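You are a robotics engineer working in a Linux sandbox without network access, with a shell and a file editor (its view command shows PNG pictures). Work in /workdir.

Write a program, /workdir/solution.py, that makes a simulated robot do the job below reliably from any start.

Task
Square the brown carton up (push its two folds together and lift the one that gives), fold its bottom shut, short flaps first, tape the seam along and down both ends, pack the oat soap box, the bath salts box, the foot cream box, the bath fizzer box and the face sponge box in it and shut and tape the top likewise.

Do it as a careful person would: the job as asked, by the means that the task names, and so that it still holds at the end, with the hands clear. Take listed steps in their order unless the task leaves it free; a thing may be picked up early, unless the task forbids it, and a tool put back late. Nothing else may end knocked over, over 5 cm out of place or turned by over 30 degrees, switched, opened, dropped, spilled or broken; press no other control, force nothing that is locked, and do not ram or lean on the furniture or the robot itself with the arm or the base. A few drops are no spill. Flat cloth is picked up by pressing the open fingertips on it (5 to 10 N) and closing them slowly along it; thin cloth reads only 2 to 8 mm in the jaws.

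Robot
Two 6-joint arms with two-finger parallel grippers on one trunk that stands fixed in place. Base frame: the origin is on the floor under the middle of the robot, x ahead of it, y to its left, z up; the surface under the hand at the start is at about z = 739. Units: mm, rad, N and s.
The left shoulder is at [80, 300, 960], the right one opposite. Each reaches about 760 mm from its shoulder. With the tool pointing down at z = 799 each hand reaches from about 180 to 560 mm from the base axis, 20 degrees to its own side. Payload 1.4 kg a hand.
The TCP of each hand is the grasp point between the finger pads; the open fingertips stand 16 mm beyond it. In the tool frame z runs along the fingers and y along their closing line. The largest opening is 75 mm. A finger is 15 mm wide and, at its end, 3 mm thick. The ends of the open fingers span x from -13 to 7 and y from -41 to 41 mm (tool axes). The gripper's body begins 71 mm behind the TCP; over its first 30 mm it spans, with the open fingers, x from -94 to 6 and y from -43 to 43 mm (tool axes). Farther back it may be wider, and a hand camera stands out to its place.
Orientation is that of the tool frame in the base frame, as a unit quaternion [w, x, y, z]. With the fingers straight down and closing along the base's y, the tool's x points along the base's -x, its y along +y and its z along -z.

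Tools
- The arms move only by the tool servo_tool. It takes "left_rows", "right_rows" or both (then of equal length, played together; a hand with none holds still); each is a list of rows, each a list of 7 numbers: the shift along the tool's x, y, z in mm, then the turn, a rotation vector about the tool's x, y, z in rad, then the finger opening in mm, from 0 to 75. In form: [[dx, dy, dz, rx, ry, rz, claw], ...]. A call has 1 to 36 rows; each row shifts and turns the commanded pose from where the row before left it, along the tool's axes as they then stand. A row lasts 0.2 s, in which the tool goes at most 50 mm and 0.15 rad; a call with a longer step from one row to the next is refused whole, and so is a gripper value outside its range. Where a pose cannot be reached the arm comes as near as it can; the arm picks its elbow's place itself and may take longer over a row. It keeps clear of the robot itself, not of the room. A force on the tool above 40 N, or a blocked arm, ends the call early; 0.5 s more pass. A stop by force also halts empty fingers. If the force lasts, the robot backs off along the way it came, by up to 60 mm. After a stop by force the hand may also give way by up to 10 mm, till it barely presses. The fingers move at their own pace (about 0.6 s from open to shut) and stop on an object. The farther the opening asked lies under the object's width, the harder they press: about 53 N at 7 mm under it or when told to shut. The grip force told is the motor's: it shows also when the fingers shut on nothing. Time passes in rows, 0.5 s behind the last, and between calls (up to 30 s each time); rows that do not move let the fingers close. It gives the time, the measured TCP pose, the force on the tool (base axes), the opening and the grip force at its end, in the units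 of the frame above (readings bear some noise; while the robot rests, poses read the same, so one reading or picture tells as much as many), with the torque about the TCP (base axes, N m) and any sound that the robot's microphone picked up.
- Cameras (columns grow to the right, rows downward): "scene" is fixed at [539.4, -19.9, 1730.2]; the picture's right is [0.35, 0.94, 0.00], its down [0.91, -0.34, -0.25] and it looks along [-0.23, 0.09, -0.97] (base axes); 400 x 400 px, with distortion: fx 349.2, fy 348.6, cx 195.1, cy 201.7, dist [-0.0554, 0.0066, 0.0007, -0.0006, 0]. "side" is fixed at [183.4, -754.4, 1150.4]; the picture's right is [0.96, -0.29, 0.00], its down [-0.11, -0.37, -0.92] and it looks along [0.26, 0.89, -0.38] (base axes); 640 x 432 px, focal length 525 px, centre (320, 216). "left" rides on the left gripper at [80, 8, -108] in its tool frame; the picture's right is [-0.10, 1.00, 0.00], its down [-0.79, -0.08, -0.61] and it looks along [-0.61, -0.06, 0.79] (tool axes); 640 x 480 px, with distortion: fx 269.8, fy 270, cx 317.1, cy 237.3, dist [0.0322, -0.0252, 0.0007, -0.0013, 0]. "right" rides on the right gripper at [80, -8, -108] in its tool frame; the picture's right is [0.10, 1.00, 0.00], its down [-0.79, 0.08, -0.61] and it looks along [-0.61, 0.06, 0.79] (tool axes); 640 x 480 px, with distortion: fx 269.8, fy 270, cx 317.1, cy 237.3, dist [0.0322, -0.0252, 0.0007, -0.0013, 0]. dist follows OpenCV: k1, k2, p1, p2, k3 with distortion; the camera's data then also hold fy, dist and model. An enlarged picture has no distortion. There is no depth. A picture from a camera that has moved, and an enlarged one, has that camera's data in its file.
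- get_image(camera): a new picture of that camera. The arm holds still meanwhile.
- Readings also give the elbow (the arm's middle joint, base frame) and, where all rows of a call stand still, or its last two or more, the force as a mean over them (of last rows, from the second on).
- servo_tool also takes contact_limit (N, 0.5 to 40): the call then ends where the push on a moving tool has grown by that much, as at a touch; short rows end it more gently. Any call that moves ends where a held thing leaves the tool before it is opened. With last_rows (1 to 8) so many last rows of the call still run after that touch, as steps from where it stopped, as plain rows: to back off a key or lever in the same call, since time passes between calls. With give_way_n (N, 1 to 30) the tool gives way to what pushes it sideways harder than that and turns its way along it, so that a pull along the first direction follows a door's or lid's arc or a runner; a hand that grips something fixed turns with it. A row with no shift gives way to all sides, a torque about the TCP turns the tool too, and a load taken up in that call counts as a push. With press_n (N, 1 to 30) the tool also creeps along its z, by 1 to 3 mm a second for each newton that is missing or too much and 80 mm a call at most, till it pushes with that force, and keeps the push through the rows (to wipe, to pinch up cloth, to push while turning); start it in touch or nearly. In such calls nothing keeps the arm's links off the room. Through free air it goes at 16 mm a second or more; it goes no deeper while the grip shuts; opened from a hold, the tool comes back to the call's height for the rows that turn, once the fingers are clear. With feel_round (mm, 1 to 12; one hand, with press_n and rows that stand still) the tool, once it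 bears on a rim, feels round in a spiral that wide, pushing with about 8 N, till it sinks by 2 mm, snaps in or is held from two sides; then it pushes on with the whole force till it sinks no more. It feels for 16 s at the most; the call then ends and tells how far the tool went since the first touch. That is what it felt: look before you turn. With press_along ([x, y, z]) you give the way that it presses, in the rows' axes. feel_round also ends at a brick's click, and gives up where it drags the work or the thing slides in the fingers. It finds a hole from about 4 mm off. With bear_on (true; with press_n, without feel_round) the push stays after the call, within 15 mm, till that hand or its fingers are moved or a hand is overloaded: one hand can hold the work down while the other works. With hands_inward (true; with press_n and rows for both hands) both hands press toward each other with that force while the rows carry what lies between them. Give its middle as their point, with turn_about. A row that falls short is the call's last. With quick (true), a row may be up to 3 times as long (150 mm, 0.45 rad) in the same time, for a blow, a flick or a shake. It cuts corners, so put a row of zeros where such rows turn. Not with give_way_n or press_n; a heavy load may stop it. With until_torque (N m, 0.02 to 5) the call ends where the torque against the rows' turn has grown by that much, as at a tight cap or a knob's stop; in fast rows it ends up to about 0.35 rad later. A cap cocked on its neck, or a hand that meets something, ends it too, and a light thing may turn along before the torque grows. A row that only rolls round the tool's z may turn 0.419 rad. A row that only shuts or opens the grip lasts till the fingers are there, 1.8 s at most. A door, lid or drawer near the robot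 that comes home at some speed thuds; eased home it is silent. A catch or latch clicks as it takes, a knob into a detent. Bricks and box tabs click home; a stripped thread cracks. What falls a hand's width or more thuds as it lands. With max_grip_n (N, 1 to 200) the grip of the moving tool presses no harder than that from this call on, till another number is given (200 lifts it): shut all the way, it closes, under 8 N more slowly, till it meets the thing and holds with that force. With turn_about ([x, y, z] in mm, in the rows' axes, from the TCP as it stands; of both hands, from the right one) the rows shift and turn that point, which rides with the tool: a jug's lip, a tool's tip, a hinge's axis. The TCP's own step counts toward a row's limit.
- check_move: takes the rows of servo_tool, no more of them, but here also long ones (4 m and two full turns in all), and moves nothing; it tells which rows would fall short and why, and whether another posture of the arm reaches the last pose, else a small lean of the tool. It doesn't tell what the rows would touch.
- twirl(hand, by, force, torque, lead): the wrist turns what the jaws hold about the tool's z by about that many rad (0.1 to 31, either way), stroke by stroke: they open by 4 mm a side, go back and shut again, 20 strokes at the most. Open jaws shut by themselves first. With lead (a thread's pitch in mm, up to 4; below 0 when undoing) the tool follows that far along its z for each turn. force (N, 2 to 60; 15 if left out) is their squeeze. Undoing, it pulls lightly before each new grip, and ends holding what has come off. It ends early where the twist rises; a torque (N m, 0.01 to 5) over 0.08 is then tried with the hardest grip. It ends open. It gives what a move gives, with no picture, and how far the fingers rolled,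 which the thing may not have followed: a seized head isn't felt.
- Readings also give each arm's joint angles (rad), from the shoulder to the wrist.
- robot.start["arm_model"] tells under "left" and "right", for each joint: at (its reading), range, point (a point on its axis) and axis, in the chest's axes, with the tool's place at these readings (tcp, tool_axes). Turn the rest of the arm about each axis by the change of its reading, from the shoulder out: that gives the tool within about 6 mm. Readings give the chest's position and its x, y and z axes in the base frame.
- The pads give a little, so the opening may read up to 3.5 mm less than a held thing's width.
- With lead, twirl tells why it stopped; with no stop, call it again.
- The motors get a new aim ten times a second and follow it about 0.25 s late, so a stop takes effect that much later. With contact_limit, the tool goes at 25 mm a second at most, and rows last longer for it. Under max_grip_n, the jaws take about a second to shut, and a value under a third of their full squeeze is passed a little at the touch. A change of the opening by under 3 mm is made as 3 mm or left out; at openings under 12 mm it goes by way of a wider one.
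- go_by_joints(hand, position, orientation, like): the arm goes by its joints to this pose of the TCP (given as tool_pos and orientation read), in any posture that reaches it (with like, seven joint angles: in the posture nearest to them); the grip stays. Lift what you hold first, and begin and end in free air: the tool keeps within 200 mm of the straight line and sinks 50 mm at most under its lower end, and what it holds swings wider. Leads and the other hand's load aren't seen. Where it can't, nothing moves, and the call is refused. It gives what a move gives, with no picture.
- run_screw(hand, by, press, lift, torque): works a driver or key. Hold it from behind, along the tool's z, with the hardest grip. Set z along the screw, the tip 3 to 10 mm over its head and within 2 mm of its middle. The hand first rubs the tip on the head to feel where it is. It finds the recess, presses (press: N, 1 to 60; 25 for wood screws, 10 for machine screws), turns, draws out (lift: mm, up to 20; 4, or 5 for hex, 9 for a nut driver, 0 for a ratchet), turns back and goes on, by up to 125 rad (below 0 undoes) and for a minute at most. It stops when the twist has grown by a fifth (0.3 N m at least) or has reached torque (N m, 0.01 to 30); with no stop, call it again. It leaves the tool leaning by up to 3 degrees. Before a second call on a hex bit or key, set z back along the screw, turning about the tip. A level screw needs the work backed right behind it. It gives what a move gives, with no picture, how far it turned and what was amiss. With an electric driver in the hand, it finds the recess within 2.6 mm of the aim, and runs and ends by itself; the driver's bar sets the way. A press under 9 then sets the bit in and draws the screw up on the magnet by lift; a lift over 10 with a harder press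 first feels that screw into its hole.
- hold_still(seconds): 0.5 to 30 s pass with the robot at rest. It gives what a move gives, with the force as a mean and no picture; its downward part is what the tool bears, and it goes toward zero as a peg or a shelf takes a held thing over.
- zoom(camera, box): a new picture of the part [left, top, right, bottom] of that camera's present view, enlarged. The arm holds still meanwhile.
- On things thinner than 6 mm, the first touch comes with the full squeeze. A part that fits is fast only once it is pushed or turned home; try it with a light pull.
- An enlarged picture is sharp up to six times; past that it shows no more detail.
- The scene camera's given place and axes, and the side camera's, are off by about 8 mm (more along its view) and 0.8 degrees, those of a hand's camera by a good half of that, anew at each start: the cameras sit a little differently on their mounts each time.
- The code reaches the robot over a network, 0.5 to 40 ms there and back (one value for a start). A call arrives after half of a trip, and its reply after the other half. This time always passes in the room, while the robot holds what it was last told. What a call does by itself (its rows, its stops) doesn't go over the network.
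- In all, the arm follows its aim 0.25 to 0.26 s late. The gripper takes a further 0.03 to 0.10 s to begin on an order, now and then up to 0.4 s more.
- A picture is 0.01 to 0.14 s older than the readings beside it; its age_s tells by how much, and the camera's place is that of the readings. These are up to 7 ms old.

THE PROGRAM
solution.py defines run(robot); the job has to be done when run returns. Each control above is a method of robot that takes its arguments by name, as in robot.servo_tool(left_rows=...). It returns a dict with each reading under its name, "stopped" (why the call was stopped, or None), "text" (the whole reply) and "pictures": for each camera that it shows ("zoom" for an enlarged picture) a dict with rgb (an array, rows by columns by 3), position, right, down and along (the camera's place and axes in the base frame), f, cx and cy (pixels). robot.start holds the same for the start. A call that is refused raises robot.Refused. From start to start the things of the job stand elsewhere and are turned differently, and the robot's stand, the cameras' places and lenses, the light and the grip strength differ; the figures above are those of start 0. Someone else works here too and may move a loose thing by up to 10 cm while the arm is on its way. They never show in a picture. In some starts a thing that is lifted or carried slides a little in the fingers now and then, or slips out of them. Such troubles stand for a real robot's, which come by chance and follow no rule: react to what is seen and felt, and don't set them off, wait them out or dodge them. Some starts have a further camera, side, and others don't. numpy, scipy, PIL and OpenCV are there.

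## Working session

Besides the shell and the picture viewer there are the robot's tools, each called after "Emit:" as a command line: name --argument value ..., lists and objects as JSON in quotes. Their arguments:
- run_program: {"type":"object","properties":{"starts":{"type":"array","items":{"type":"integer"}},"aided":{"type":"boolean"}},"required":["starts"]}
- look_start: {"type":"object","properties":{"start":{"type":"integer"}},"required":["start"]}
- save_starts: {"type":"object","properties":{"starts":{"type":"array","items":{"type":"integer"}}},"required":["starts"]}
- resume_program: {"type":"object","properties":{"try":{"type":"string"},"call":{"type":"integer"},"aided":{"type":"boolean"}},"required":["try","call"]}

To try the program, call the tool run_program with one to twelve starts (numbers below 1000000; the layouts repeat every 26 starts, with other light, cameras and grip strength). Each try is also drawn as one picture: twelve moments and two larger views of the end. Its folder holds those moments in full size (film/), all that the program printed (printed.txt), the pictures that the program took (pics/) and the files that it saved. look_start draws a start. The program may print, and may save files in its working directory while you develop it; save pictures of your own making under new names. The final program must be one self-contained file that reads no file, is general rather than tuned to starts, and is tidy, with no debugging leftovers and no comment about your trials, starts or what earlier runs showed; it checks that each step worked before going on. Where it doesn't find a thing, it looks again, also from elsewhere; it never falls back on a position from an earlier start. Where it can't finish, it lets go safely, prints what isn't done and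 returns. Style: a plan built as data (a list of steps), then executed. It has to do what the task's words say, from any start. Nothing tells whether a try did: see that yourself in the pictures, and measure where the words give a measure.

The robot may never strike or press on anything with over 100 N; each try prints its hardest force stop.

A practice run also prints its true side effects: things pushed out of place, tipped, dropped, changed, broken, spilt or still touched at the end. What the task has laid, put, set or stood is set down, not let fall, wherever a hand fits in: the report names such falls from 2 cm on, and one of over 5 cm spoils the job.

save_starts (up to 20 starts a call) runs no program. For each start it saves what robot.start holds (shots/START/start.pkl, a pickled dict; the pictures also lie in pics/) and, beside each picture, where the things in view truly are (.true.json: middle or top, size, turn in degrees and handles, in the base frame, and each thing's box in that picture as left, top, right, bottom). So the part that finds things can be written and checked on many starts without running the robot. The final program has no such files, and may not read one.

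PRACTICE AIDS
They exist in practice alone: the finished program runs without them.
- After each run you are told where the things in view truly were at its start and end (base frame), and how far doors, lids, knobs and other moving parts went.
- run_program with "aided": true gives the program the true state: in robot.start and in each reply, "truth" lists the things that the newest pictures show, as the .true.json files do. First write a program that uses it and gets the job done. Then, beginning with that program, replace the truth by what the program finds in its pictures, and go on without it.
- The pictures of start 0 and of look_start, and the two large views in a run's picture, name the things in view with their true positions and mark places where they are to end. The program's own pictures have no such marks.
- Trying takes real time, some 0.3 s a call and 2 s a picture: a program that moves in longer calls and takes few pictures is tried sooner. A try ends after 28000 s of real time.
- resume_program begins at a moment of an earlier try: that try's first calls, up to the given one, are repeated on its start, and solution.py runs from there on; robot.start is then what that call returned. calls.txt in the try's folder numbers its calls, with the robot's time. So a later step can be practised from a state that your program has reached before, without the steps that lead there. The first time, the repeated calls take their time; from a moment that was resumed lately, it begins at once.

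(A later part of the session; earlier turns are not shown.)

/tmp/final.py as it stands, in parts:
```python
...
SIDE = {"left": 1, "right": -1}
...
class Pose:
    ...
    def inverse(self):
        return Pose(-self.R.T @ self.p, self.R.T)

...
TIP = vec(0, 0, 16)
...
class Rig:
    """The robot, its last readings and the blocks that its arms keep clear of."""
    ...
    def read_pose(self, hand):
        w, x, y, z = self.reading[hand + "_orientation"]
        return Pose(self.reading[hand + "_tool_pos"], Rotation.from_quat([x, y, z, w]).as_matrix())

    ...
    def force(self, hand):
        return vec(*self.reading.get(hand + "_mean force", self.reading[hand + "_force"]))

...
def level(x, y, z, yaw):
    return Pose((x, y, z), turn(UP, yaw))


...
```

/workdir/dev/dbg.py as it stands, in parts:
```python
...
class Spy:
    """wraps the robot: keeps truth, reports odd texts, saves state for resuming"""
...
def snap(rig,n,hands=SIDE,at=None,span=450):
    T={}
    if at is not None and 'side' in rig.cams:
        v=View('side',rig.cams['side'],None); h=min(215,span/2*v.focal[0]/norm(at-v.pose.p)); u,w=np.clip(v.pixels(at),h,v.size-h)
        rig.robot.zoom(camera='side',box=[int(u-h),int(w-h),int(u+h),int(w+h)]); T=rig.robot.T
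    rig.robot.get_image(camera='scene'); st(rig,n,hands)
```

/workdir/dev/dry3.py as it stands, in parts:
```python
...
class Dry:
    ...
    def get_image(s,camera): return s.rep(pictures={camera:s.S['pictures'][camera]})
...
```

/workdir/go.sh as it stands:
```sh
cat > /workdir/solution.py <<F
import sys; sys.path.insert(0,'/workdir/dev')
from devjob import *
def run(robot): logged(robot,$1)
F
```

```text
truly, at the end (base frame, mm): brown carton middle [366.0, 292.0, 735.0], turned -55.0 degrees; oat soap box middle [135.0, 545.0, 757.0], turned -60.0 degrees; brown carton inside top [330.0, 266.0, 812.0], turned -55.0 degrees; bath salts box middle [213.0, 592.0, 760.0], turned -55.0 degrees; foot cream box middle [226.0, 486.0, 757.0], turned -146.0 degrees; bath fizzer box middle [231.0, 394.0, 761.0], turned -152.0 degrees; face sponge box middle [305.0, 444.0, 756.0], turned -143.0 degrees; brown carton left bottom flap middle [269.0, 283.0, 779.0], turned to 1.0 degrees (shut 90.0, open 0.0); brown carton left wall middle [339.0, 331.0, 780.0], turned to 32.9 degrees (shut 90.0, open 0.0); brown carton back bottom flap middle [365.0, 138.0, 822.0], turned to -1.2 degrees (shut 90.0, open 0.0); brown carton back wall middle [438.0, 188.0, 821.0], turned to 147.1 degrees (shut 90.0, open 0.0); brown carton front bottom flap middle [293.0, 241.0, 735.0], turned to -0.0 degrees (shut 90.0, open 0.0); brown carton left top flap middle [409.0, 379.0, 779.0], turned to 1.0 degrees (shut 90.0, open 0.0); brown carton back top flap middle [511.0, 239.0, 821.0], turned to 0.0 degrees (shut 90.0, open 0.0); brown carton right bottom flap middle [395.0, 101.0, 777.0], turned to 1.3 degrees (shut 90.0, open 0.0); brown carton front top flap middle [439.0, 342.0, 736.0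], turned to 0.8 degrees (shut 90.0, open 0.0)
truly, parts that move: brown carton left bottom flap turns from 90 (shut) to 0 (open) degrees: 0 at the start, 0 to 2 on the way, 1 at the end; brown carton front bottom flap turns from 90 (shut) to 0 (open) degrees: 0 at the start, -0.3 to 0.7 on the way, -0 at the end; brown carton left wall turns from 90 (shut) to 0 (open) degrees: 2 at the start, 2 to 95.6 on the way, 32.9 at the end; brown carton back bottom flap turns from 90 (shut) to 0 (open) degrees: 0 at the start, -1.4 to 0 on the way, -1.2 at the end; brown carton left top flap turns from 90 (shut) to 0 (open) degrees: 0 at the start, 0 to 1 on the way, 1 at the end; brown carton right bottom flap turns from 90 (shut) to 0 (open) degrees: -0 at the start, -0 to 4.9 on the way, 1.3 at the end; brown carton front top flap turns from 90 (shut) to 0 (open) degrees: 0 at the start, 0 to 0.9 on the way, 0.8 at the end; brown carton back wall turns from 90 (shut) to 0 (open) degrees: 178 at the start, 84.4 to 178 on the way, 147.1 at the end
square the carton up: the carton does not stay square
square the carton up: the arms have no room for squaring
square the carton up: the arms have no room for squaring
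square the carton up: the arms have no room for squaring
square the carton up: the arms have no room for squaring
square the carton up: the arms have no room for squaring
Not done: square the carton up; stand it with its bottom up; fold the short bottom flaps in; fold the long bottom flaps over them; tape the bottom seam along and down both ends; turn the carton over; bring it within reach; pack the bath salts box; pack the oat soap box; make room between them; pack the foot cream box; pack the face sponge box; pack the bath fizzer box; fold the short top flaps in; fold the long top flaps over them; tape the top seam along and down both ends; put the tape gun back

start 46: the program ran to its end; ended at 1684 s after 820 calls; force stops 0; side effects: none; picture: runs/096_start46/film.png
truly, at the start (base frame, mm): brown carton middle [423.0, -121.0, 747.0], turned -111.0 degrees; oat soap box middle [422.0, 99.0, 768.0], turned 14.0 degrees; brown carton inside top [381.0, -104.0, 823.0], turned -111.0 degrees; bath salts box middle [399.0, 186.0, 771.0], turned 19.0 degrees; foot cream box middle [505.0, 170.0, 768.0], turned -72.0 degrees; bath fizzer box middle [594.0, 148.0, 772.0], turned -78.0 degrees; face sponge box middle [567.0, 234.0, 767.0], turned -69.0 degrees; gift tray middle [491.0, 166.0, 751.0], turned -74.0 degrees; brown carton front bottom flap middle [340.0, -88.0, 747.0], turned to 0.0 degrees (shut 90.0, open 0.0); brown carton left bottom flap middle [356.0, -57.0, 753.0], turned to 0.0 degrees (shut 90.0, open 0.0); brown carton back bottom flap middle [286.0, -228.0, 756.0], turned to 0.0 degrees (shut 90.0, open 0.0); brown carton right bottom flap middle [277.0, -262.0, 749.0], turned to -0.0 degrees (shut 90.0, open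 0.0); brown carton left wall middle [435.0, -88.0, 753.0], turned to 2.0 degrees (shut 90.0, open 0.0); brown carton back wall middle [369.0, -260.0, 756.0], turned to 178.0 degrees (shut 90.0, open 0.0); brown carton right wall middle [356.0, -293.0, 749.0], turned to 2.0 degrees (shut 90.0, open 0.0); brown carton left top flap middle [515.0, -118.0, 753.0], turned to 0.0 degrees (shut 90.0, open 0.0)
truly, at the end (base frame, mm): brown carton middle [543.0, -85.0, 797.0], turned -45.0 degrees; oat soap box middle [456.0, -175.0, 768.0], turned 135.0 degrees; brown carton inside top [489.0, -139.0, 753.0], turned -45.0 degrees; bath salts box middle [523.0, -106.0, 771.0], turned 135.0 degrees; foot cream box middle [489.0, -141.0, 768.0], turned 137.0 degrees; bath fizzer box middle [475.0, -157.0, 804.0], turned 136.0 degrees; face sponge box middle [515.0, -115.0, 805.0], turned 135.0 degrees; brown carton back top flap middle [461.0, -167.0, 848.0], turned to 90.3 degrees (shut 90.0, open 0.0); brown carton back wall middle [434.0, -194.0, 797.0], turned to 90.3 degrees (shut 90.0, open 0.0); brown carton left top flap middle [437.0, -87.0, 844.0], turned to 90.0 degrees (shut 90.0, open 0.0); brown carton left wall middle [410.0, -60.0, 797.0], turned to 89.7 degrees (shut 90.0, open 0.0); brown carton right top flap middle [541.0, -192.0, 844.0], turned to 90.0 degrees (shut 90.0, open 0.0); red tape gun middle [347.0, -516.0, 781.0], turned -11.0 degrees; brown carton front top flap middle [516.0, -112.0, 848.0], turned to 90.3 degrees (shut 90.0, open 0.0); brown carton back bottom flap middle [461.0, -167.0, 747.0], turned to 90.0 degrees (shut 90.0, open 0.0); tape tray middle [365.0, -515.0, 751.0], turned -104.0 degrees
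truly, parts that move: brown carton front bottom flap turns from 90 (shut) to 0 (open) degrees: 0 at the start, 0 to 90.3 on the way, 90 at the end; brown carton left bottom flap turns from 90 (shut) to 0 (open) degrees: 0 at the start, 0 to 145 on the way, 89.7 at the end; brown carton back bottom flap turns from 90 (shut) to 0 (open) degrees: 0 at the start, -1.7 to 90.3 on the way, 90 at the end; brown carton right bottom flap turns from 90 (shut) to 0 (open) degrees: -0 at the start, -0 to 144 on the way, 89.7 at the end; brown carton left wall turns from 90 (shut) to 0 (open) degrees: 2 at the start, 2 to 135 on the way, 89.7 at the end; brown carton back wall turns from 90 (shut) to 0 (open) degrees: 178 at the start, 45 to 178 on the way, 90.3 at the end; brown carton right wall turns from 90 (shut) to 0 (open) degrees: 2 at the start, 2 to 135 on the way, 89.7 at the end; brown carton left top flap turns from 90 (shut) to 0 (open) degrees: 0 at the start, 0 to 143.2 on the way, 90 at the end
make room between them: the gap between the boxes is too narrow

start 47: the program ran to its end; ended at 1552 s after 767 calls; force stops 1, the hardest at 40 N; side effects: none; picture: runs/096_start47/film.png
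truly, at the start (base frame, mm): brown carton middle [403.0, -55.0, 748.0], turned -81.0 degrees; oat soap box middle [566.0, 184.0, 769.0], turned 112.0 degrees; brown carton inside top [359.0, -62.0, 825.0], turned -81.0 degrees; bath salts box middle [483.0, 150.0, 772.0], turned 117.0 degrees; foot cream box middle [485.0, 257.0, 769.0], turned 26.0 degrees; bath fizzer box middle [496.0, 349.0, 773.0], turned 20.0 degrees; face sponge box middle [414.0, 311.0, 768.0], turned 29.0 degrees; brown carton left bottom flap middle [314.0, -33.0, 755.0], turned to 0.0 degrees (shut 90.0, open 0.0); brown carton front bottom flap middle [315.0, -68.0, 748.0], turned to 0.0 degrees (shut 90.0, open 0.0); brown carton left wall middle [398.0, -20.0, 755.0], turned to 2.0 degrees (shut 90.0, open 0.0); gift tray middle [491.0, 244.0, 753.0], turned 24.0 degrees; brown carton back bottom flap middle [338.0, -216.0, 757.0], turned to 0.0 degrees (shut 90.0, open 0.0); brown carton left top flap middle [482.0, -8.0, 755.0], turned to 0.0 degrees (shut 90.0, open 0.0); brown carton back wall middle [425.0, -203.0, 757.0], turned to 178.0 degrees (shut 90.0, open 0.0); brown carton right bottom flap middle [347.0, -250.0, 751.0], turned to -0.0 degrees (shut 90.0, open 0.0); brown carton front top flap middle [491.0, -42.0, 748.0], turned to 0.0 degrees (shut 90.0, open 0.0)
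truly, at the end (base frame, mm): brown carton middle [532.0, -43.0, 799.0], turned -48.0 degrees; oat soap box middle [436.0, -121.0, 768.0], turned -48.0 degrees; brown carton inside top [475.0, -94.0, 754.0], turned -48.0 degrees; bath salts box middle [506.0, -55.0, 771.0], turned 132.0 degrees; foot cream box middle [476.0, -93.0, 770.0], turned 133.0 degrees; bath fizzer box middle [454.0, -113.0, 805.0], turned 134.0 degrees; face sponge box middle [501.0, -67.0, 805.0], turned -47.0 degrees; brown carton back top flap middle [448.0, -122.0, 849.0], turned to 90.3 degrees (shut 90.0, open 0.0); brown carton back wall middle [420.0, -147.0, 799.0], turned to 91.0 degrees (shut 90.0, open 0.0); brown carton left top flap middle [427.0, -40.0, 846.0], turned to 90.0 degrees (shut 90.0, open 0.0); brown carton right top flap middle [525.0, -150.0, 846.0], turned to 90.0 degrees (shut 90.0, open 0.0); gift tray middle [491.0, 244.0, 753.0], turned 24.0 degrees; red tape gun middle [409.0, -481.0, 782.0], turned -1.0 degrees; brown carton front top flap middle [504.0, -68.0, 849.0], turned to 90.3 degrees (shut 90.0, open 0.0); tape tray middle [414.0, -485.0, 753.0], turned -94.0 degrees; brown carton back bottom flap middle [448.0, -122.0, 748.0], turned to 90.0 degrees (shut 90.0, open 0.0)
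truly, parts that move: brown carton left bottom flap turns from 90 (shut) to 0 (open) degrees: 0 at the start, 0 to 144.8 on the way, 89.7 at the end; brown carton front bottom flap turns from 90 (shut) to 0 (open) degrees: 0 at the start, 0 to 90.3 on the way, 90 at the end; brown carton left wall turns from 90 (shut) to 0 (open) degrees: 2 at the start, 2 to 135 on the way, 89 at the end; brown carton back bottom flap turns from 90 (shut) to 0 (open) degrees: 0 at the start, -1.7 to 90.3 on the way, 90 at the end; brown carton left top flap turns from 90 (shut) to 0 (open) degrees: 0 at the start, -0.6 to 142.9 on the way, 90 at the end; brown carton back wall turns from 90 (shut) to 0 (open) degrees: 178 at the start, 45 to 178 on the way, 91 at the end; brown carton right bottom flap turns from 90 (shut) to 0 (open) degrees: -0 at the start, -0.1 to 143.7 on the way, 89.7 at the end; brown carton front top flap turns from 90 (shut) to 0 (open) degrees: 0 at the start, -1.7 to 90.3 on the way, 90.3 at the end
fold the long bottom flaps over them: stopped in row 3 (left hand): the force on the tool passed its limit at 40 N (the readings are from after the stop); the commanded pose is now the measured one
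make room between them: the gap between the boxes is too narrow
make room between them: the gap between the boxes is too narrow

start 48: the program ran to its end; ended at 1608 s after 793 calls; force stops 0; side effects: none; picture: runs/096_start48/film.png
truly, at the start (base frame, mm): oat soap box middle [433.0, 283.0, 762.0], turned -72.0 degrees; brown carton inside top [516.0, -96.0, 817.0], turned -101.0 degrees; bath salts box middle [518.0, 312.0, 765.0], turned -67.0 degrees; foot cream box middle [510.0, 206.0, 762.0], turned -158.0 degrees; bath fizzer box middle [494.0, 115.0, 766.0], turned -164.0 degrees; face sponge box middle [578.0, 148.0, 761.0], turned -155.0 degrees; brown carton front bottom flap middle [472.0, -88.0, 741.0], turned to 0.0 degrees (shut 90.0, open 0.0); brown carton back bottom flap middle [443.0, -235.0, 750.0], turned to 0.0 degrees (shut 90.0, open 0.0); brown carton left bottom flap middle [483.0, -54.0, 747.0], turned to 0.0 degrees (shut 90.0, open 0.0); brown carton right bottom flap middle [440.0, -270.0, 743.0], turned to -0.0 degrees (shut 90.0, open 0.0); gift tray middle [505.0, 219.0, 745.0], turned -160.0 degrees; brown carton back wall middle [531.0, -252.0, 750.0], turned to 178.0 degrees (shut 90.0, open 0.0); brown carton left wall middle [566.0, -71.0, 747.0], turned to 2.0 degrees (shut 90.0, open 0.0); brown carton right wall middle [524.0, -287.0, 743.0], turned to 2.0 degrees (shut 90.0, open 0.0); brown carton left top flap middle [650.0, -87.0, 747.0], turned to 0.0 degrees (shut 90.0, open 0.0); brown carton front top flap middle [647.0, -122.0, 741.0], turned to 0.0 degrees (shut 90.0, open 0.0)
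truly, at the end (base frame, mm): brown carton middle [534.0, -51.0, 791.0], turned -47.0 degrees; oat soap box middle [443.0, -138.0, 762.0], turned 133.0 degrees; brown carton inside top [478.0, -103.0, 747.0], turned -47.0 degrees; bath salts box middle [516.0, -71.0, 765.0], turned 132.0 degrees; foot cream box middle [474.0, -106.0, 762.0], turned -47.0 degrees; bath fizzer box middle [457.0, -124.0, 798.0], turned -51.0 degrees; face sponge box middle [505.0, -83.0, 799.0], turned -48.0 degrees; brown carton back top flap middle [451.0, -131.0, 842.0], turned to 90.3 degrees (shut 90.0, open 0.0); brown carton back wall middle [423.0, -157.0, 791.0], turned to 91.1 degrees (shut 90.0, open 0.0); brown carton left top flap middle [429.0, -49.0, 838.0], turned to 90.1 degrees (shut 90.0, open 0.0); brown carton right top flap middle [528.0, -159.0, 838.0], turned to 90.1 degrees (shut 90.0, open 0.0); brown carton front top flap middle [506.0, -77.0, 842.0], turned to 90.3 degrees (shut 90.0, open 0.0); brown carton left wall middle [403.0, -22.0, 791.0], turned to 88.9 degrees (shut 90.0, open 0.0); brown carton back bottom flap middle [451.0, -131.0, 741.0], turned to 90.0 degrees (shut 90.0, open 0.0); gift tray middle [505.0, 219.0, 745.0], turned -160.0 degrees; brown carton right wall middle [554.0, -186.0, 791.0], turned to 88.9 degrees (shut 90.0, open 0.0)
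truly, parts that move: brown carton front bottom flap turns from 90 (shut) to 0 (open) degrees: 0 at the start, -0.5 to 90.3 on the way, 90 at the end; brown carton back bottom flap turns from 90 (shut) to 0 (open) degrees: 0 at the start, -2 to 90.3 on the way, 90 at the end; brown carton left bottom flap turns from 90 (shut) to 0 (open) degrees: 0 at the start, -1.5 to 142.8 on the way, 89.7 at the end; brown carton right bottom flap turns from 90 (shut) to 0 (open) degrees: -0 at the start, -0 to 144.8 on the way, 89.7 at the end; brown carton back wall turns from 90 (shut) to 0 (open) degrees: 178 at the start, 45 to 178 on the way, 91.1 at the end; brown carton left wall turns from 90 (shut) to 0 (open) degrees: 2 at the start, 2 to 135 on the way, 88.9 at the end; brown carton right wall turns from 90 (shut) to 0 (open) degrees: 2 at the start, 2 to 135 on the way, 88.9 at the end; brown carton left top flap turns from 90 (shut) to 0 (open) degrees: 0 at the start, -1.7 to 146.4 on the way, 90.1 at the end
make room between them: the gap between the boxes is too narrow

start 49: the program ran to its end; ended at 2662 s after 1252 calls; force stops 0; side effects: none; picture: runs/096_start49/film.png
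truly, at the start (base frame, mm): brown carton middle [461.0, 232.0, 738.0], turned -47.0 degrees; oat soap box middle [254.0, 366.0, 759.0], turned 23.0 degrees; brown carton inside top [429.0, 202.0, 815.0], turned -47.0 degrees; bath salts box middle [217.0, 448.0, 762.0], turned 28.0 degrees; foot cream box middle [324.0, 449.0, 759.0], turned -63.0 degrees; bath fizzer box middle [416.0, 441.0, 763.0], turned -69.0 degrees; face sponge box middle [376.0, 522.0, 758.0], turned -60.0 degrees; gift tray middle [311.0, 443.0, 743.0], turned -65.0 degrees; brown carton left bottom flap middle [375.0, 200.0, 745.0], turned to 0.0 degrees (shut 90.0, open 0.0); brown carton left wall middle [437.0, 258.0, 745.0], turned to 2.0 degrees (shut 90.0, open 0.0); brown carton front bottom flap middle [397.0, 172.0, 738.0], turned to 0.0 degrees (shut 90.0, open 0.0); brown carton left top flap middle [499.0, 316.0, 745.0], turned to 0.0 degrees (shut 90.0, open 0.0); brown carton back bottom flap middle [499.0, 62.0, 747.0], turned to 0.0 degrees (shut 90.0, open 0.0); brown carton front top flap middle [526.0, 293.0, 738.0], turned to 0.0 degrees (shut 90.0, open 0.0); brown carton right bottom flap middle [526.0, 40.0, 741.0], turned to -0.0 degrees (shut 90.0, open 0.0); brown carton back wall middle [564.0, 123.0, 747.0], turned to 178.0 degrees (shut 90.0, open 0.0)
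truly, at the end (base frame, mm): brown carton middle [597.0, 27.0, 789.0], turned -118.0 degrees; oat soap box middle [486.0, 87.0, 759.0], turned -118.0 degrees; brown carton inside top [530.0, 64.0, 744.0], turned -118.0 degrees; bath salts box middle [573.0, 39.0, 762.0], turned -119.0 degrees; foot cream box middle [530.0, 66.0, 759.0], turned -119.0 degrees; bath fizzer box middle [502.0, 77.0, 795.0], turned 153.0 degrees; face sponge box middle [563.0, 47.0, 796.0], turned -119.0 degrees; gift tray middle [311.0, 443.0, 743.0], turned -65.0 degrees; brown carton back top flap middle [486.0, 87.0, 866.0], turned to 46.3 degrees (shut 90.0, open 0.0); brown carton back wall middle [462.0, 100.0, 789.0], turned to 90.3 degrees (shut 90.0, open 0.0); brown carton left top flap middle [565.0, 128.0, 838.0], turned to 86.8 degrees (shut 90.0, open 0.0); brown carton right wall middle [476.0, -35.0, 789.0], turned to 89.7 degrees (shut 90.0, open 0.0); brown carton right top flap middle [494.0, -1.0, 837.0], turned to 87.3 degrees (shut 90.0, open 0.0); brown carton left wall middle [583.0, 162.0, 789.0], turned to 89.7 degrees (shut 90.0, open 0.0); brown carton back bottom flap middle [496.0, 82.0, 738.0], turned to 90.0 degrees (shut 90.0, open 0.0); brown carton front top flap middle [573.0, 40.0, 866.0], turned to 46.3 degrees (shut 90.0, open 0.0)
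truly, parts that move: brown carton left bottom flap turns from 90 (shut) to 0 (open) degrees: 0 at the start, 0 to 143.8 on the way, 89.7 at the end; brown carton left wall turns from 90 (shut) to 0 (open) degrees: 2 at the start, 2 to 103.5 on the way, 89.7 at the end; brown carton front bottom flap turns from 90 (shut) to 0 (open) degrees: 0 at the start, 0 to 90.4 on the way, 90 at the end; brown carton left top flap turns from 90 (shut) to 0 (open) degrees: 0 at the start, -0.3 to 142.9 on the way, 86.8 at the end; brown carton back bottom flap turns from 90 (shut) to 0 (open) degrees: 0 at the start, -1.7 to 90.3 on the way, 90 at the end; brown carton front top flap turns from 90 (shut) to 0 (open) degrees: 0 at the start, -1.7 to 90.4 on the way, 46.3 at the end; brown carton right bottom flap turns from 90 (shut) to 0 (open) degrees: -0 at the start, -0 to 142.5 on the way, 89.7 at the end; brown carton back wall turns from 90 (shut) to 0 (open) degrees: 178 at the start, 45 to 178 on the way, 90.3 at the end
tape the top seam along and down both ends: the arms have no room for steadying the carton
tape the top seam along and down both ends: the arms have no room for steadying the carton
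tape the top seam along and down both ends: the arms have no room for steadying the carton
tape the top seam along and down both ends: the arms have no room for steadying the carton
tape the top seam along and down both ends: the arms have no room for steadying the carton
tape the top seam along and down both ends: the arms have no room for steadying the carton
Not done: tape the top seam along and down both ends; put the tape gun back

start 50: the program ran to its end; ended at 1784 s after 947 calls; force stops 0; side effects: none; picture: runs/096_start50/film.png
truly, at the start (base frame, mm): brown carton middle [451.0, -9.0, 740.0], turned -79.0 degrees; oat soap box middle [495.0, 423.0, 761.0], turned -80.0 degrees; brown carton inside top [407.0, -17.0, 817.0], turned -79.0 degrees; bath salts box middle [584.0, 439.0, 764.0], turned -75.0 degrees; foot cream box middle [559.0, 335.0, 761.0], turned -166.0 degrees; bath fizzer box middle [530.0, 247.0, 765.0], turned -172.0 degrees; face sponge box middle [618.0, 267.0, 760.0], turned -163.0 degrees; brown carton left bottom flap middle [361.0, 10.0, 746.0], turned to 0.0 degrees (shut 90.0, open 0.0); brown carton front bottom flap middle [363.0, -26.0, 740.0], turned to 0.0 degrees (shut 90.0, open 0.0); brown carton left wall middle [444.0, 25.0, 746.0], turned to 2.0 degrees (shut 90.0, open 0.0); brown carton back bottom flap middle [391.0, -173.0, 749.0], turned to 0.0 degrees (shut 90.0, open 0.0); brown carton right bottom flap middle [402.0, -207.0, 742.0], turned to -0.0 degrees (shut 90.0, open 0.0); brown carton back wall middle [478.0, -156.0, 749.0], turned to 178.0 degrees (shut 90.0, open 0.0); brown carton left top flap middle [527.0, 41.0, 746.0], turned to 0.0 degrees (shut 90.0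, open 0.0); brown carton front top flap middle [538.0, 7.0, 740.0], turned to 0.0 degrees (shut 90.0, open 0.0); brown carton right wall middle [485.0, -191.0, 742.0], turned to 2.0 degrees (shut 90.0, open 0.0)
truly, at the end (base frame, mm): brown carton middle [557.0, 4.0, 790.0], turned -40.0 degrees; oat soap box middle [477.0, -93.0, 761.0], turned -40.0 degrees; brown carton inside top [508.0, -55.0, 746.0], turned -40.0 degrees; bath salts box middle [539.0, -20.0, 764.0], turned 140.0 degrees; foot cream box middle [507.0, -55.0, 761.0], turned 140.0 degrees; bath fizzer box middle [487.0, -77.0, 797.0], turned 141.0 degrees; face sponge box middle [532.0, -29.0, 798.0], turned 50.0 degrees; brown carton back wall middle [459.0, -115.0, 790.0], turned to 90.8 degrees (shut 90.0, open 0.0); brown carton back top flap middle [484.0, -86.0, 841.0], turned to 90.3 degrees (shut 90.0, open 0.0); red tape gun middle [481.0, -376.0, 774.0], turned 2.0 degrees; tape tray middle [491.0, -379.0, 745.0], turned -92.0 degrees; brown carton left top flap middle [452.0, -8.0, 837.0], turned to 90.0 degrees (shut 90.0, open 0.0); brown carton left wall middle [423.0, 17.0, 790.0], turned to 89.2 degrees (shut 90.0, open 0.0); brown carton right top flap middle [564.0, -103.0, 837.0], turned to 90.0 degrees (shut 90.0, open 0.0); brown carton back bottom flap middle [484.0, -86.0, 740.0], turned to 90.0 degrees (shut 90.0, open 0.0); brown carton front top flap middle [532.0, -25.0, 841.0], turned to 90.3 degrees (shut 90.0, open 0.0)
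truly, parts that move: brown carton left bottom flap turns from 90 (shut) to 0 (open) degrees: 0 at the start, -0.6 to 142.9 on the way, 89.7 at the end; brown carton front bottom flap turns from 90 (shut) to 0 (open) degrees: 0 at the start, -0.4 to 90.3 on the way, 90 at the end; brown carton left wall turns from 90 (shut) to 0 (open) degrees: 2 at the start, 2 to 135 on the way, 89.2 at the end; brown carton back bottom flap turns from 90 (shut) to 0 (open) degrees: 0 at the start, -1.7 to 90.3 on the way, 90 at the end; brown carton right bottom flap turns from 90 (shut) to 0 (open) degrees: -0 at the start, -0.2 to 145.5 on the way, 89.7 at the end; brown carton back wall turns from 90 (shut) to 0 (open) degrees: 178 at the start, 45 to 178 on the way, 90.8 at the end; brown carton left top flap turns from 90 (shut) to 0 (open) degrees: 0 at the start, 0 to 143.5 on the way, 90 at the end; brown carton front top flap turns from 90 (shut) to 0 (open) degrees: 0 at the start, -1.7 to 90.3 on the way, 90.3 at the end
pack the bath salts box: the bath salts box has slipped from the fingers
pack the bath salts box: the bath salts box has slipped from the fingers
pack the bath salts box: the bath salts box has slipped from the fingers
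pack the bath salts box: the bath salts box has slipped from the fingers
pack the bath salts box: the bath salts box has slipped from the fingers

start 51: the program ran to its end; ended at 1606 s after 809 calls; force stops 0; side effects: none; picture: runs/096_start51/film.png
truly, at the start (base frame, mm): brown carton middle [454.0, -90.0, 738.0], turned -91.0 degrees; oat soap box middle [657.0, 261.0, 759.0], turned 177.0 degrees; brown carton inside top [409.0, -89.0, 815.0], turned -91.0 degrees; bath salts box middle [654.0, 171.0, 762.0], turned -178.0 degrees; foot cream box middle [558.0, 217.0, 759.0], turned 91.0 degrees; bath fizzer box middle [478.0, 264.0, 763.0], turned 85.0 degrees; face sponge box middle [479.0, 174.0, 758.0], turned 94.0 degrees; brown carton front bottom flap middle [365.0, -87.0, 738.0], turned to 0.0 degrees (shut 90.0, open 0.0); brown carton left bottom flap middle [370.0, -52.0, 744.0], turned to 0.0 degrees (shut 90.0, open 0.0); brown carton back bottom flap middle [362.0, -237.0, 747.0], turned to 0.0 degrees (shut 90.0, open 0.0); brown carton left wall middle [455.0, -54.0, 744.0], turned to 2.0 degrees (shut 90.0, open 0.0); brown carton right bottom flap middle [365.0, -273.0, 740.0], turned to -0.0 degrees (shut 90.0, open 0.0); brown carton back wall middle [451.0, -239.0, 747.0], turned to 178.0 degrees (shut 90.0, open 0.0); brown carton right wall middle [450.0, -275.0, 740.0], turned to 2.0 degrees (shut 90.0, open 0.0); brown carton left top flap middle [540.0, -56.0, 744.0], turned to 0.0 degrees (shut 90.0, open 0.0); brown carton front top flap middle [543.0, -92.0, 738.0], turned to 0.0 degrees (shut 90.0, open 0.0)
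truly, at the end (base frame, mm): brown carton middle [560.0, 26.0, 788.0], turned -35.0 degrees; oat soap box middle [488.0, -77.0, 759.0], turned -35.0 degrees; brown carton inside top [516.0, -37.0, 744.0], turned -35.0 degrees; bath salts box middle [543.0, 5.0, 762.0], turned 146.0 degrees; foot cream box middle [515.0, -37.0, 759.0], turned -35.0 degrees; bath fizzer box middle [498.0, -60.0, 795.0], turned -123.0 degrees; face sponge box middle [535.0, -7.0, 796.0], turned 56.0 degrees; red tape gun middle [424.0, -447.0, 772.0], turned 2.0 degrees; brown carton back wall middle [473.0, -101.0, 788.0], turned to 90.3 degrees (shut 90.0, open 0.0); brown carton back top flap middle [495.0, -70.0, 839.0], turned to 90.3 degrees (shut 90.0, open 0.0); tape tray middle [436.0, -450.0, 743.0], turned -91.0 degrees; brown carton left wall middle [425.0, 26.0, 788.0], turned to 89.7 degrees (shut 90.0, open 0.0); brown carton left top flap middle [456.0, 4.0, 835.0], turned to 90.0 degrees (shut 90.0, open 0.0); brown carton right top flap middle [577.0, -80.0, 835.0], turned to 90.1 degrees (shut 90.0, open 0.0); brown carton back bottom flap middle [495.0, -70.0, 738.0], turned to 90.0 degrees (shut 90.0, open 0.0)
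truly, parts that move: brown carton front bottom flap turns from 90 (shut) to 0 (open) degrees: 0 at the start, 0 to 90.3 on the way, 90 at the end; brown carton left bottom flap turns from 90 (shut) to 0 (open) degrees: 0 at the start, 0 to 144.7 on the way, 89.7 at the end; brown carton back bottom flap turns from 90 (shut) to 0 (open) degrees: 0 at the start, -1.7 to 90.3 on the way, 90 at the end; brown carton left wall turns from 90 (shut) to 0 (open) degrees: 2 at the start, 2 to 135 on the way, 89.7 at the end; brown carton right bottom flap turns from 90 (shut) to 0 (open) degrees: -0 at the start, -0.5 to 143.4 on the way, 89.7 at the end; brown carton back wall turns from 90 (shut) to 0 (open) degrees: 178 at the start, 45 to 178 on the way, 90.3 at the end; brown carton right wall turns from 90 (shut) to 0 (open) degrees: 2 at the start, 2 to 135 on the way, 89.7 at the end; brown carton left top flap turns from 90 (shut) to 0 (open) degrees: 0 at the start, 0 to 143.5 on the way, 90 at the end
```

```bash
cd /workdir; cp solution.py old/solution096.py; sh go.sh "0,3,1"
```

```text
(no output)
```

Emit:
run_program --starts '[43,45]' --aided true

```text
start 43: the program ran to its end; ended at 142 s after 66 calls; force stops 0; side effects: parcel tray r is still touched; picture: runs/097_start43/film.png
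truly, at the start (base frame, mm): brown carton middle [501.0, 172.0, 739.0], turned -56.0 degrees; oat soap box middle [421.0, 455.0, 760.0], turned -150.0 degrees; brown carton inside top [464.0, 147.0, 816.0], turned -56.0 degrees; bath salts box middle [466.0, 377.0, 763.0], turned -145.0 degrees; foot cream box middle [360.0, 365.0, 760.0], turned 124.0 degrees; bath fizzer box middle [268.0, 362.0, 764.0], turned 118.0 degrees; face sponge box middle [316.0, 286.0, 759.0], turned 127.0 degrees; brown carton front bottom flap middle [428.0, 122.0, 739.0], turned to 0.0 degrees (shut 90.0, open 0.0); brown carton left bottom flap middle [411.0, 153.0, 745.0], turned to 0.0 degrees (shut 90.0, open 0.0); gift tray middle [372.0, 372.0, 744.0], turned 122.0 degrees; brown carton back bottom flap middle [513.0, -2.0, 748.0], turned to 0.0 degrees (shut 90.0, open 0.0); brown carton right bottom flap middle [536.0, -28.0, 742.0], turned to -0.0 degrees (shut 90.0, open 0.0); brown carton left wall middle [481.0, 201.0, 745.0], turned to 2.0 degrees (shut 90.0, open 0.0); brown carton back wall middle [586.0, 49.0, 748.0], turned to 178.0 degrees (shut 90.0, open 0.0); brown carton right wall middle [606.0, 19.0, 742.0], turned to 2.0 degrees (shut 90.0, open 0.0); brown carton left top flap middle [551.0, 249.0, 745.0], turned to 0.0 degrees (shut 90.0, open 0.0)
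truly, at the end (base frame, mm): brown carton middle [461.0, 143.0, 739.0], turned -65.0 degrees; oat soap box middle [421.0, 455.0, 760.0], turned -150.0 degrees; brown carton inside top [420.0, 124.0, 816.0], turned -65.0 degrees; bath salts box middle [466.0, 377.0, 763.0], turned -145.0 degrees; foot cream box middle [360.0, 365.0, 760.0], turned 124.0 degrees; bath fizzer box middle [268.0, 362.0, 764.0], turned 118.0 degrees; face sponge box middle [316.0, 286.0, 759.0], turned 127.0 degrees; brown carton left wall middle [446.0, 175.0, 745.0], turned to 2.0 degrees (shut 90.0, open 0.0); brown carton left bottom flap middle [369.0, 140.0, 745.0], turned to 0.0 degrees (shut 90.0, open 0.0); brown carton right wall middle [538.0, -25.0, 742.0], turned to 2.0 degrees (shut 90.0, open 0.0); brown carton right bottom flap middle [461.0, -61.0, 742.0], turned to -0.0 degrees (shut 90.0, open 0.0); gift tray middle [372.0, 372.0, 744.0], turned 122.0 degrees; brown carton front bottom flap middle [380.0, 106.0, 739.0], turned to 0.0 degrees (shut 90.0, open 0.0); brown carton back wall middle [523.0, 7.0, 748.0], turned to 178.0 degrees (shut 90.0, open 0.0); brown carton left top flap middle [523.0, 210.0, 745.0], turned to 0.0 degrees (shut 90.0, open 0.0); brown carton back bottom flap middle [442.0, -30.0, 748.0], turned to 0.0 degrees (shut 90.0, open 0.0)
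truly, parts that move: brown carton front bottom flap turns from 90 (shut) to 0 (open) degrees: 0 at the start, 0 to 0 on the way, 0 at the end; brown carton left bottom flap turns from 90 (shut) to 0 (open) degrees: 0 at the start, 0 to 0 on the way, 0 at the end; brown carton back bottom flap turns from 90 (shut) to 0 (open) degrees: 0 at the start, 0 to 0 on the way, 0 at the end; brown carton right bottom flap turns from 90 (shut) to 0 (open) degrees: -0 at the start, -0 to -0 on the way, -0 at the end; brown carton left wall turns from 90 (shut) to 0 (open) degrees: 2 at the start, 2 to 2 on the way, 2 at the end; brown carton back wall turns from 90 (shut) to 0 (open) degrees: 178 at the start, 178 to 178 on the way, 178 at the end; brown carton right wall turns from 90 (shut) to 0 (open) degrees: 2 at the start, 2 to 2 on the way, 2 at the end; brown carton left top flap turns from 90 (shut) to 0 (open) degrees: 0 at the start, 0 to 0 on the way, 0 at the end
[1] the right fingers do not get down to the table
[1] STOPPED
last step 1

start 45: the program ran to its end; ended at 211 s after 96 calls; force stops 0; side effects: none; picture: runs/097_start45/film.png
truly, at the start (base frame, mm): brown carton middle [419.0, 148.0, 735.0], turned -47.0 degrees; oat soap box middle [163.0, 467.0, 757.0], turned -53.0 degrees; brown carton inside top [387.0, 118.0, 812.0], turned -47.0 degrees; bath salts box middle [235.0, 521.0, 760.0], turned -48.0 degrees; foot cream box middle [260.0, 417.0, 757.0], turned -139.0 degrees; bath fizzer box middle [274.0, 326.0, 761.0], turned -145.0 degrees; face sponge box middle [343.0, 384.0, 756.0], turned -136.0 degrees; brown carton left bottom flap middle [333.0, 116.0, 742.0], turned to 0.0 degrees (shut 90.0,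 open 0.0); brown carton front bottom flap middle [354.0, 88.0, 735.0], turned to 0.0 degrees (shut 90.0, open 0.0); gift tray middle [251.0, 428.0, 740.0], turned -141.0 degrees; brown carton left wall middle [395.0, 174.0, 742.0], turned to 2.0 degrees (shut 90.0, open 0.0); brown carton back bottom flap middle [457.0, -22.0, 745.0], turned to 0.0 degrees (shut 90.0, open 0.0); brown carton left top flap middle [458.0, 232.0, 742.0], turned to 0.0 degrees (shut 90.0, open 0.0); brown carton right bottom flap middle [483.0, -45.0, 738.0], turned to -0.0 degrees (shut 90.0, open 0.0); brown carton front top flap middle [484.0, 209.0, 735.0], turned to 0.0 degrees (shut 90.0, open 0.0); brown carton back wall middle [522.0, 39.0, 745.0], turned to 178.0 degrees (shut 90.0, open 0.0)
truly, at the end (base frame, mm): brown carton middle [417.0, 188.0, 735.0], turned -59.0 degrees; oat soap box middle [163.0, 467.0, 757.0], turned -53.0 degrees; brown carton inside top [379.0, 165.0, 812.0], turned -59.0 degrees; bath salts box middle [235.0, 521.0, 760.0], turned -48.0 degrees; foot cream box middle [260.0, 417.0, 757.0], turned -139.0 degrees; bath fizzer box middle [274.0, 326.0, 761.0], turned -145.0 degrees; face sponge box middle [343.0, 384.0, 756.0], turned -136.0 degrees; brown carton back bottom flap middle [338.0, 147.0, 889.0], turned to 0.2 degrees (shut 90.0, open 0.0); brown carton left bottom flap middle [285.0, 242.0, 812.0], turned to -0.1 degrees (shut 90.0, open 0.0); brown carton back wall middle [414.0, 193.0, 889.0], turned to 87.5 degrees (shut 90.0, open 0.0); brown carton right bottom flap middle [402.0, 50.0, 812.0], turned to -1.3 degrees (shut 90.0, open 0.0); brown carton left wall middle [358.0, 286.0, 812.0], turned to 92.5 degrees (shut 90.0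, open 0.0); brown carton back top flap middle [490.0, 240.0, 889.0], turned to 0.1 degrees (shut 90.0, open 0.0); brown carton left top flap middle [430.0, 330.0, 812.0], turned to -0.2 degrees (shut 90.0, open 0.0); brown carton right wall middle [474.0, 95.0, 812.0], turned to 92.5 degrees (shut 90.0, open 0.0); gift tray middle [251.0, 428.0, 740.0], turned -141.0 degrees
truly, parts that move: brown carton left bottom flap turns from 90 (shut) to 0 (open) degrees: 0 at the start, -0.1 to 0 on the way, -0.1 at the end; brown carton front bottom flap turns from 90 (shut) to 0 (open) degrees: 0 at the start, 0 to 3.8 on the way, 1.3 at the end; brown carton left wall turns from 90 (shut) to 0 (open) degrees: 2 at the start, 2 to 108.7 on the way, 92.5 at the end; brown carton back bottom flap turns from 90 (shut) to 0 (open) degrees: 0 at the start, 0 to 0.2 on the way, 0.2 at the end; brown carton left top flap turns from 90 (shut) to 0 (open) degrees: 0 at the start, -0.2 to 0 on the way, -0.2 at the end; brown carton right bottom flap turns from 90 (shut) to 0 (open) degrees: -0 at the start, -1.3 to -0 on the way, -1.3 at the end; brown carton front top flap turns from 90 (shut) to 0 (open) degrees: 0 at the start, 0 to 0.3 on the way, 0.1 at the end; brown carton back wall turns from 90 (shut) to 0 (open) degrees: 178 at the start, 45 to 178 on the way, 87.5 at the end
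last step 2
```

```bash
cd /workdir; sed -n '/def pry/,/def unfold/p' src/g_job.py; cut -c1-150 runs/097_start45/log.txt | tail -22; cut -c1-150 runs/097_start43/log.txt | tail -9; awk '$4!="get_image" && $4!="zoom" {printf "%s:%s ", $1,$2} $4=="hold_still"{printf "HOLD "} $4=="get_image"{printf "i "}' runs/096_start45/calls.txt | cut -c200-1200
```

```text
    def pry(self, paths):
        """Push the left fold against the right hand, which lifts the other fold till it gives."""
        rig = self.rig
        lags = {h: rig.lag(h, path[1]) for h, path in paths.items()}
        if lags["right"][2] < -7:
            pose, half = rig.blocks["tape tray"]
            rig.blocks["tape tray"] = Block(pose, half + (5, 5, 0))
            raise Failed("the right fingers do not get down to the table")
        for h in SIDE:
            paths[h] = shifted(paths[h], -lags["right"] * (1, 1, 0) - lags[h] * UP)

        def go(*stages, wider=0, share=1):
            aims = {h: [Aim(path[k].pose, path[k].grip and path[k].grip + wider, share * path[k].force) for k in stages]
                    for h, path in paths.items()}
            rig.move(aims, 8, rest=1)
            return norm(rig.pose("right") @ TIP - rig.pose("left") @ TIP)

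        for wider in (0, 3.5, -3.5):
            if go(2, wider=wider) < 360 or (shut := go(3, wider=wider)) < 340:
                self.note("slipped", option=(wider, rig.width("right")), snap=None)  # DEV
                self.fold_height -= 0.7
                raise Failed("a fingertip has slipped over its fold")
            self.note("shut", option=(*lags.values(), shut, rig.width("right")), snap=None)  # DEV
            if go(4, 5, 6, wider=wider) < shut - 8:
                go(7, 8, 9, wider=wider)
                go(8, 7, wider=wider, share=0.3)
                go(6, wider=wider, share=0)
                return
            go(3, wider=wider)
        raise Failed("the carton's folds do not give")

    def unfold(self):
   saw bath salts box 232,521 az131 | err -3,0,2 a-0.2
   saw foot cream box 258,415 az41 | err -2,-2,2 a0.4
   saw bath fizzer box NOTHING 
   saw bath fizzer box 270,324 az31 | err -4,-2,2 a-3.9
   saw face sponge box 342,382 az43 | err -1,-2,2 a-0.8
   saw carton 469,94 az133 sk90.0 f0,0,0,0 q72 | err -2,0,-1 a0.6 sk88.0 f0,0,0,0
== 1 push the carton's folds (101 s, #45)
  station 0.16 (484 94.2 122 39) 
  slide 0.28 (483,94/121 [140.  -3.   0.] ((10 0 0) (25 0 75))) 
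  lags  (0,0/-1,0 0,0/-1,0 2,0/2,2 2,0/2,2 17,4/1,-1 16,0/0,-2 12,0/0,-1) 
   saw carton 477,94 az125 sk90.0 f0,0,0,0 q69 | err -3,-1,3 a0.5 sk88.0 f0,0,0,0
  station 0.17 (477 94.5 122 8) 
  squaring 0.16 ((-20 36 0) (-20 30 0.6)) 
  shut  ([ 4. -2.  4.] [ 6. 11. -3.] 362 13) 
#66 shut L e[11 -3  1] F[-10  16   3] w0 R e[-8  8  1] F[  7 -14   4] w13 c[491  86 740] az125 w0 th2.0 
   saw carton 471,107 az125 sk52.0 f-1,-1,-1,0 q64,43,39,41,38,31 | err -1,0,0 a0.3 sk52.9 f0,0,0,0
== 2 square the carton up (166 s, #78)
  squaring 0.18 ((-20 30 0) (-20 30 0.6)) 
#82 square L e[ 6 -3  2] F[0 2 0] w0 R e[-9  5  2] F[ 2 -1  3] w56 c[436 159 813] az126 w0 th97.2 
  >> heard: thud
#88 over L e[ 0  0 -1] F[0 0 0] w0 R e[-12  -8  -7] F[ 0 -4 10] w56 c[390 232 790] az121 w0 th135.0 fb1 rb-1
   saw carton 413,192 az121 sk-1.1 f-1,3,-3,-1 q61,31,27,28,32,33 | err -3,1,-1 a0.0 sk-2.5 f0,-99,-1,0
  slide 0.25 (482,71/112 [140.  -3.   0.] ((10 0 0) (40 0 75))) 
  lags  (-1,0/0,0 0,0/0,0 0,0/2,1 1,0/3,1 -4,-3/-7,-4 -4,-3/-3,-1 -1,-2/-1,0 -1,-1/0,1 -1,-1/0,1) 
   saw carton 490,73 az116 sk90.0 f0,0,0,0 q68 | err -2,-2,3 a1.6 sk88.0 f0,0,0,0
  station 0.07 (490 73.1 112 8) 
  squaring -0.08 ((-20 42 0.2) (-20 30 0.6)) 
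push the carton's folds together and lift the one that gives: the right fingers do not get down to the table
  tips [202.6   8.1 -26.2] [-209.1   -5.2  -23.7] [642, 331, 303]
#61 L e[-7  3 -3] F[0 0 1] w0 R e[ -3 -10  10] F[-5 -4  9] w13 c[492  75 744] az114 w0 th2.0 
STOPPED
.2 46:111.2 47:113.1 48:114.0 49:115.0 50:115.9 51:117.0 52:118.4 53:119.3 54:121.5 55:125.4 56:128.0 i i 60:132.2 61:134.5 62:137.0 63:138.6 64:140.3 65:143.6 66:148.1 67:151.7 68:153.4 69:156.5 70:159.1 71:161.4 i i 75:168.5 76:170.6 77:173.1 78:178.5 79:182.1 80:183.2 81:184.1 82:185.2 83:188.6 84:191.5 85:202.0 HOLD 86:206.5 87:208.7 88:217.8 i i 92:249.0 93:258.0 94:258.7 95:260.8 96:265.0 i i 100:268.1 101:272.2 102:276.4 i i 106:279.4 107:283.5 108:287.7 i i 112:290.7 113:294.8 114:299.0 i i 118:301.9 119:306.0 120:310.2 i i 124:313.1 125:317.3 
```

```bash
cd /workdir; grep -n "def snap" -A16 dev/dbg.py | cut -c1-220; cat > solution.py <<'F'
import sys; sys.path.insert(0,'/workdir/dev')
from devjob import *
def run(robot):
    spy=Spy(robot); rig=Rig(spy)
    for c in ('scene','side','right','left'):
        try: spy.get_image(camera=c)
        except Exception as e: pass
    snap(rig,'x',SIDE,None)
    T=spy.T; t=T['brown carton']; F=level(*t['centre'],t['yaw'])
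    for h in SIDE: P=F.inverse()@rig.read_pose(h); print(h,(P@TIP).round(),P.R[:,2].round(2),P.R[:,1].round(2),(rig.force(h)@F.R).round(1))
F
```

```text
67:def snap(rig,n,hands=SIDE,at=None,span=450):
68-    T={}
69-    if at is not None and 'side' in rig.cams:
70-        v=View('side',rig.cams['side'],None); h=min(215,span/2*v.focal[0]/norm(at-v.pose.p)); u,w=np.clip(v.pixels(at),h,v.size-h)
71-        rig.robot.zoom(camera='side',box=[int(u-h),int(w-h),int(u+h),int(w+h)]); T=rig.robot.T
72-    rig.robot.get_image(camera='scene'); st(rig,n,hands)
```

Emit:
resume_program --try "096_start45" --call 83 --aided true

```text
start 45: the program ran to its end; ended at 189 s after 5 calls; force stops 0; side effects: parcel back is still touched; parcel right bottom is still touched; picture: runs/098_start45/film.png
truly, at the start (base frame, mm): brown carton middle [419.0, 148.0, 735.0], turned -47.0 degrees; oat soap box middle [163.0, 467.0, 757.0], turned -53.0 degrees; brown carton inside top [387.0, 118.0, 812.0], turned -47.0 degrees; bath salts box middle [235.0, 521.0, 760.0], turned -48.0 degrees; foot cream box middle [260.0, 417.0, 757.0], turned -139.0 degrees; bath fizzer box middle [274.0, 326.0, 761.0], turned -145.0 degrees; face sponge box middle [343.0, 384.0, 756.0], turned -136.0 degrees; brown carton left bottom flap middle [333.0, 116.0, 742.0], turned to 0.0 degrees (shut 90.0, open 0.0); brown carton front bottom flap middle [354.0, 88.0, 735.0], turned to 0.0 degrees (shut 90.0, open 0.0); gift tray middle [251.0, 428.0, 740.0], turned -141.0 degrees; brown carton left wall middle [395.0, 174.0, 742.0], turned to 2.0 degrees (shut 90.0, open 0.0); brown carton back bottom flap middle [457.0, -22.0, 745.0], turned to 0.0 degrees (shut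 90.0, open 0.0); brown carton left top flap middle [458.0, 232.0, 742.0], turned to 0.0 degrees (shut 90.0, open 0.0); brown carton right bottom flap middle [483.0, -45.0, 738.0], turned to -0.0 degrees (shut 90.0, open 0.0); brown carton front top flap middle [484.0, 209.0, 735.0], turned to 0.0 degrees (shut 90.0, open 0.0); brown carton back wall middle [522.0, 39.0, 745.0], turned to 178.0 degrees (shut 90.0, open 0.0)
truly, at the end (base frame, mm): brown carton middle [383.0, 220.0, 736.0], turned -60.0 degrees; oat soap box middle [159.0, 477.0, 757.0], turned -56.0 degrees; brown carton inside top [345.0, 198.0, 812.0], turned -60.0 degrees; bath salts box middle [233.0, 529.0, 760.0], turned -51.0 degrees; foot cream box middle [254.0, 424.0, 757.0], turned -142.0 degrees; bath fizzer box middle [265.0, 333.0, 761.0], turned -148.0 degrees; face sponge box middle [335.0, 387.0, 756.0], turned -139.0 degrees; brown carton right wall middle [471.0, 66.0, 773.0], turned to 29.4 degrees (shut 90.0, open 0.0); brown carton right bottom flap middle [396.0, 25.0, 774.0], turned to 2.9 degrees (shut 90.0, open 0.0); brown carton back wall middle [448.0, 106.0, 813.0], turned to 150.6 degrees (shut 90.0, open 0.0); brown carton back bottom flap middle [371.0, 62.0, 814.0], turned to -1.1 degrees (shut 90.0, open 0.0); brown carton right top flap middle [544.0, 109.0, 773.0], turned to 0.8 degrees (shut 90.0, open 0.0); brown carton back top flap middle [525.0, 150.0, 813.0], turned to 0.0 degrees (shut 90.0, open 0.0); brown carton front bottom flap middle [306.0, 176.0, 736.0], turned to -0.3 degrees (shut 90.0, open 0.0); brown carton front top flap middle [460.0, 264.0, 736.0], turned to 0.9 degrees (shut 90.0, open 0.0); brown carton left bottom flap middle [287.0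, 217.0, 775.0], turned to 2.0 degrees (shut 90.0, open 0.0)
truly, parts that move: brown carton left bottom flap turns from 90 (shut) to 0 (open) degrees: 0 at the start, 0 to 2 on the way, 2 at the end; brown carton front bottom flap turns from 90 (shut) to 0 (open) degrees: 0 at the start, -0.3 to 0.7 on the way, -0.3 at the end; brown carton left wall turns from 90 (shut) to 0 (open) degrees: 2 at the start, 2 to 95.6 on the way, 29.4 at the end; brown carton back bottom flap turns from 90 (shut) to 0 (open) degrees: 0 at the start, -1.4 to 0 on the way, -1.1 at the end; brown carton left top flap turns from 90 (shut) to 0 (open) degrees: 0 at the start, 0 to 0.1 on the way, 0.1 at the end; brown carton right bottom flap turns from 90 (shut) to 0 (open) degrees: -0 at the start, -0 to 4.9 on the way, 2.9 at the end; brown carton front top flap turns from 90 (shut) to 0 (open) degrees: 0 at the start, 0 to 0.9 on the way, 0.9 at the end; brown carton back wall turns from 90 (shut) to 0 (open) degrees: 178 at the start, 84.4 to 178 on the way, 150.6 at the end
x L e[0 0 0] F[ 0  0 -1] w0 R e[0 0 0] F[ 1 -3  3] w55 c[416 163 774] az119 w0 th29.4 kb-1 lb2 rb3
left [-121.  -89.  289.] [ 0.3  0.5 -0.8] [-0.8  0.6 -0. ] [-0.4  0.1 -0.6]
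right [193. -34.  74.] [-0.4  0.5 -0.7] [-0.8  0.1  0.6] [ 2.9 -0.3  2.9]
```

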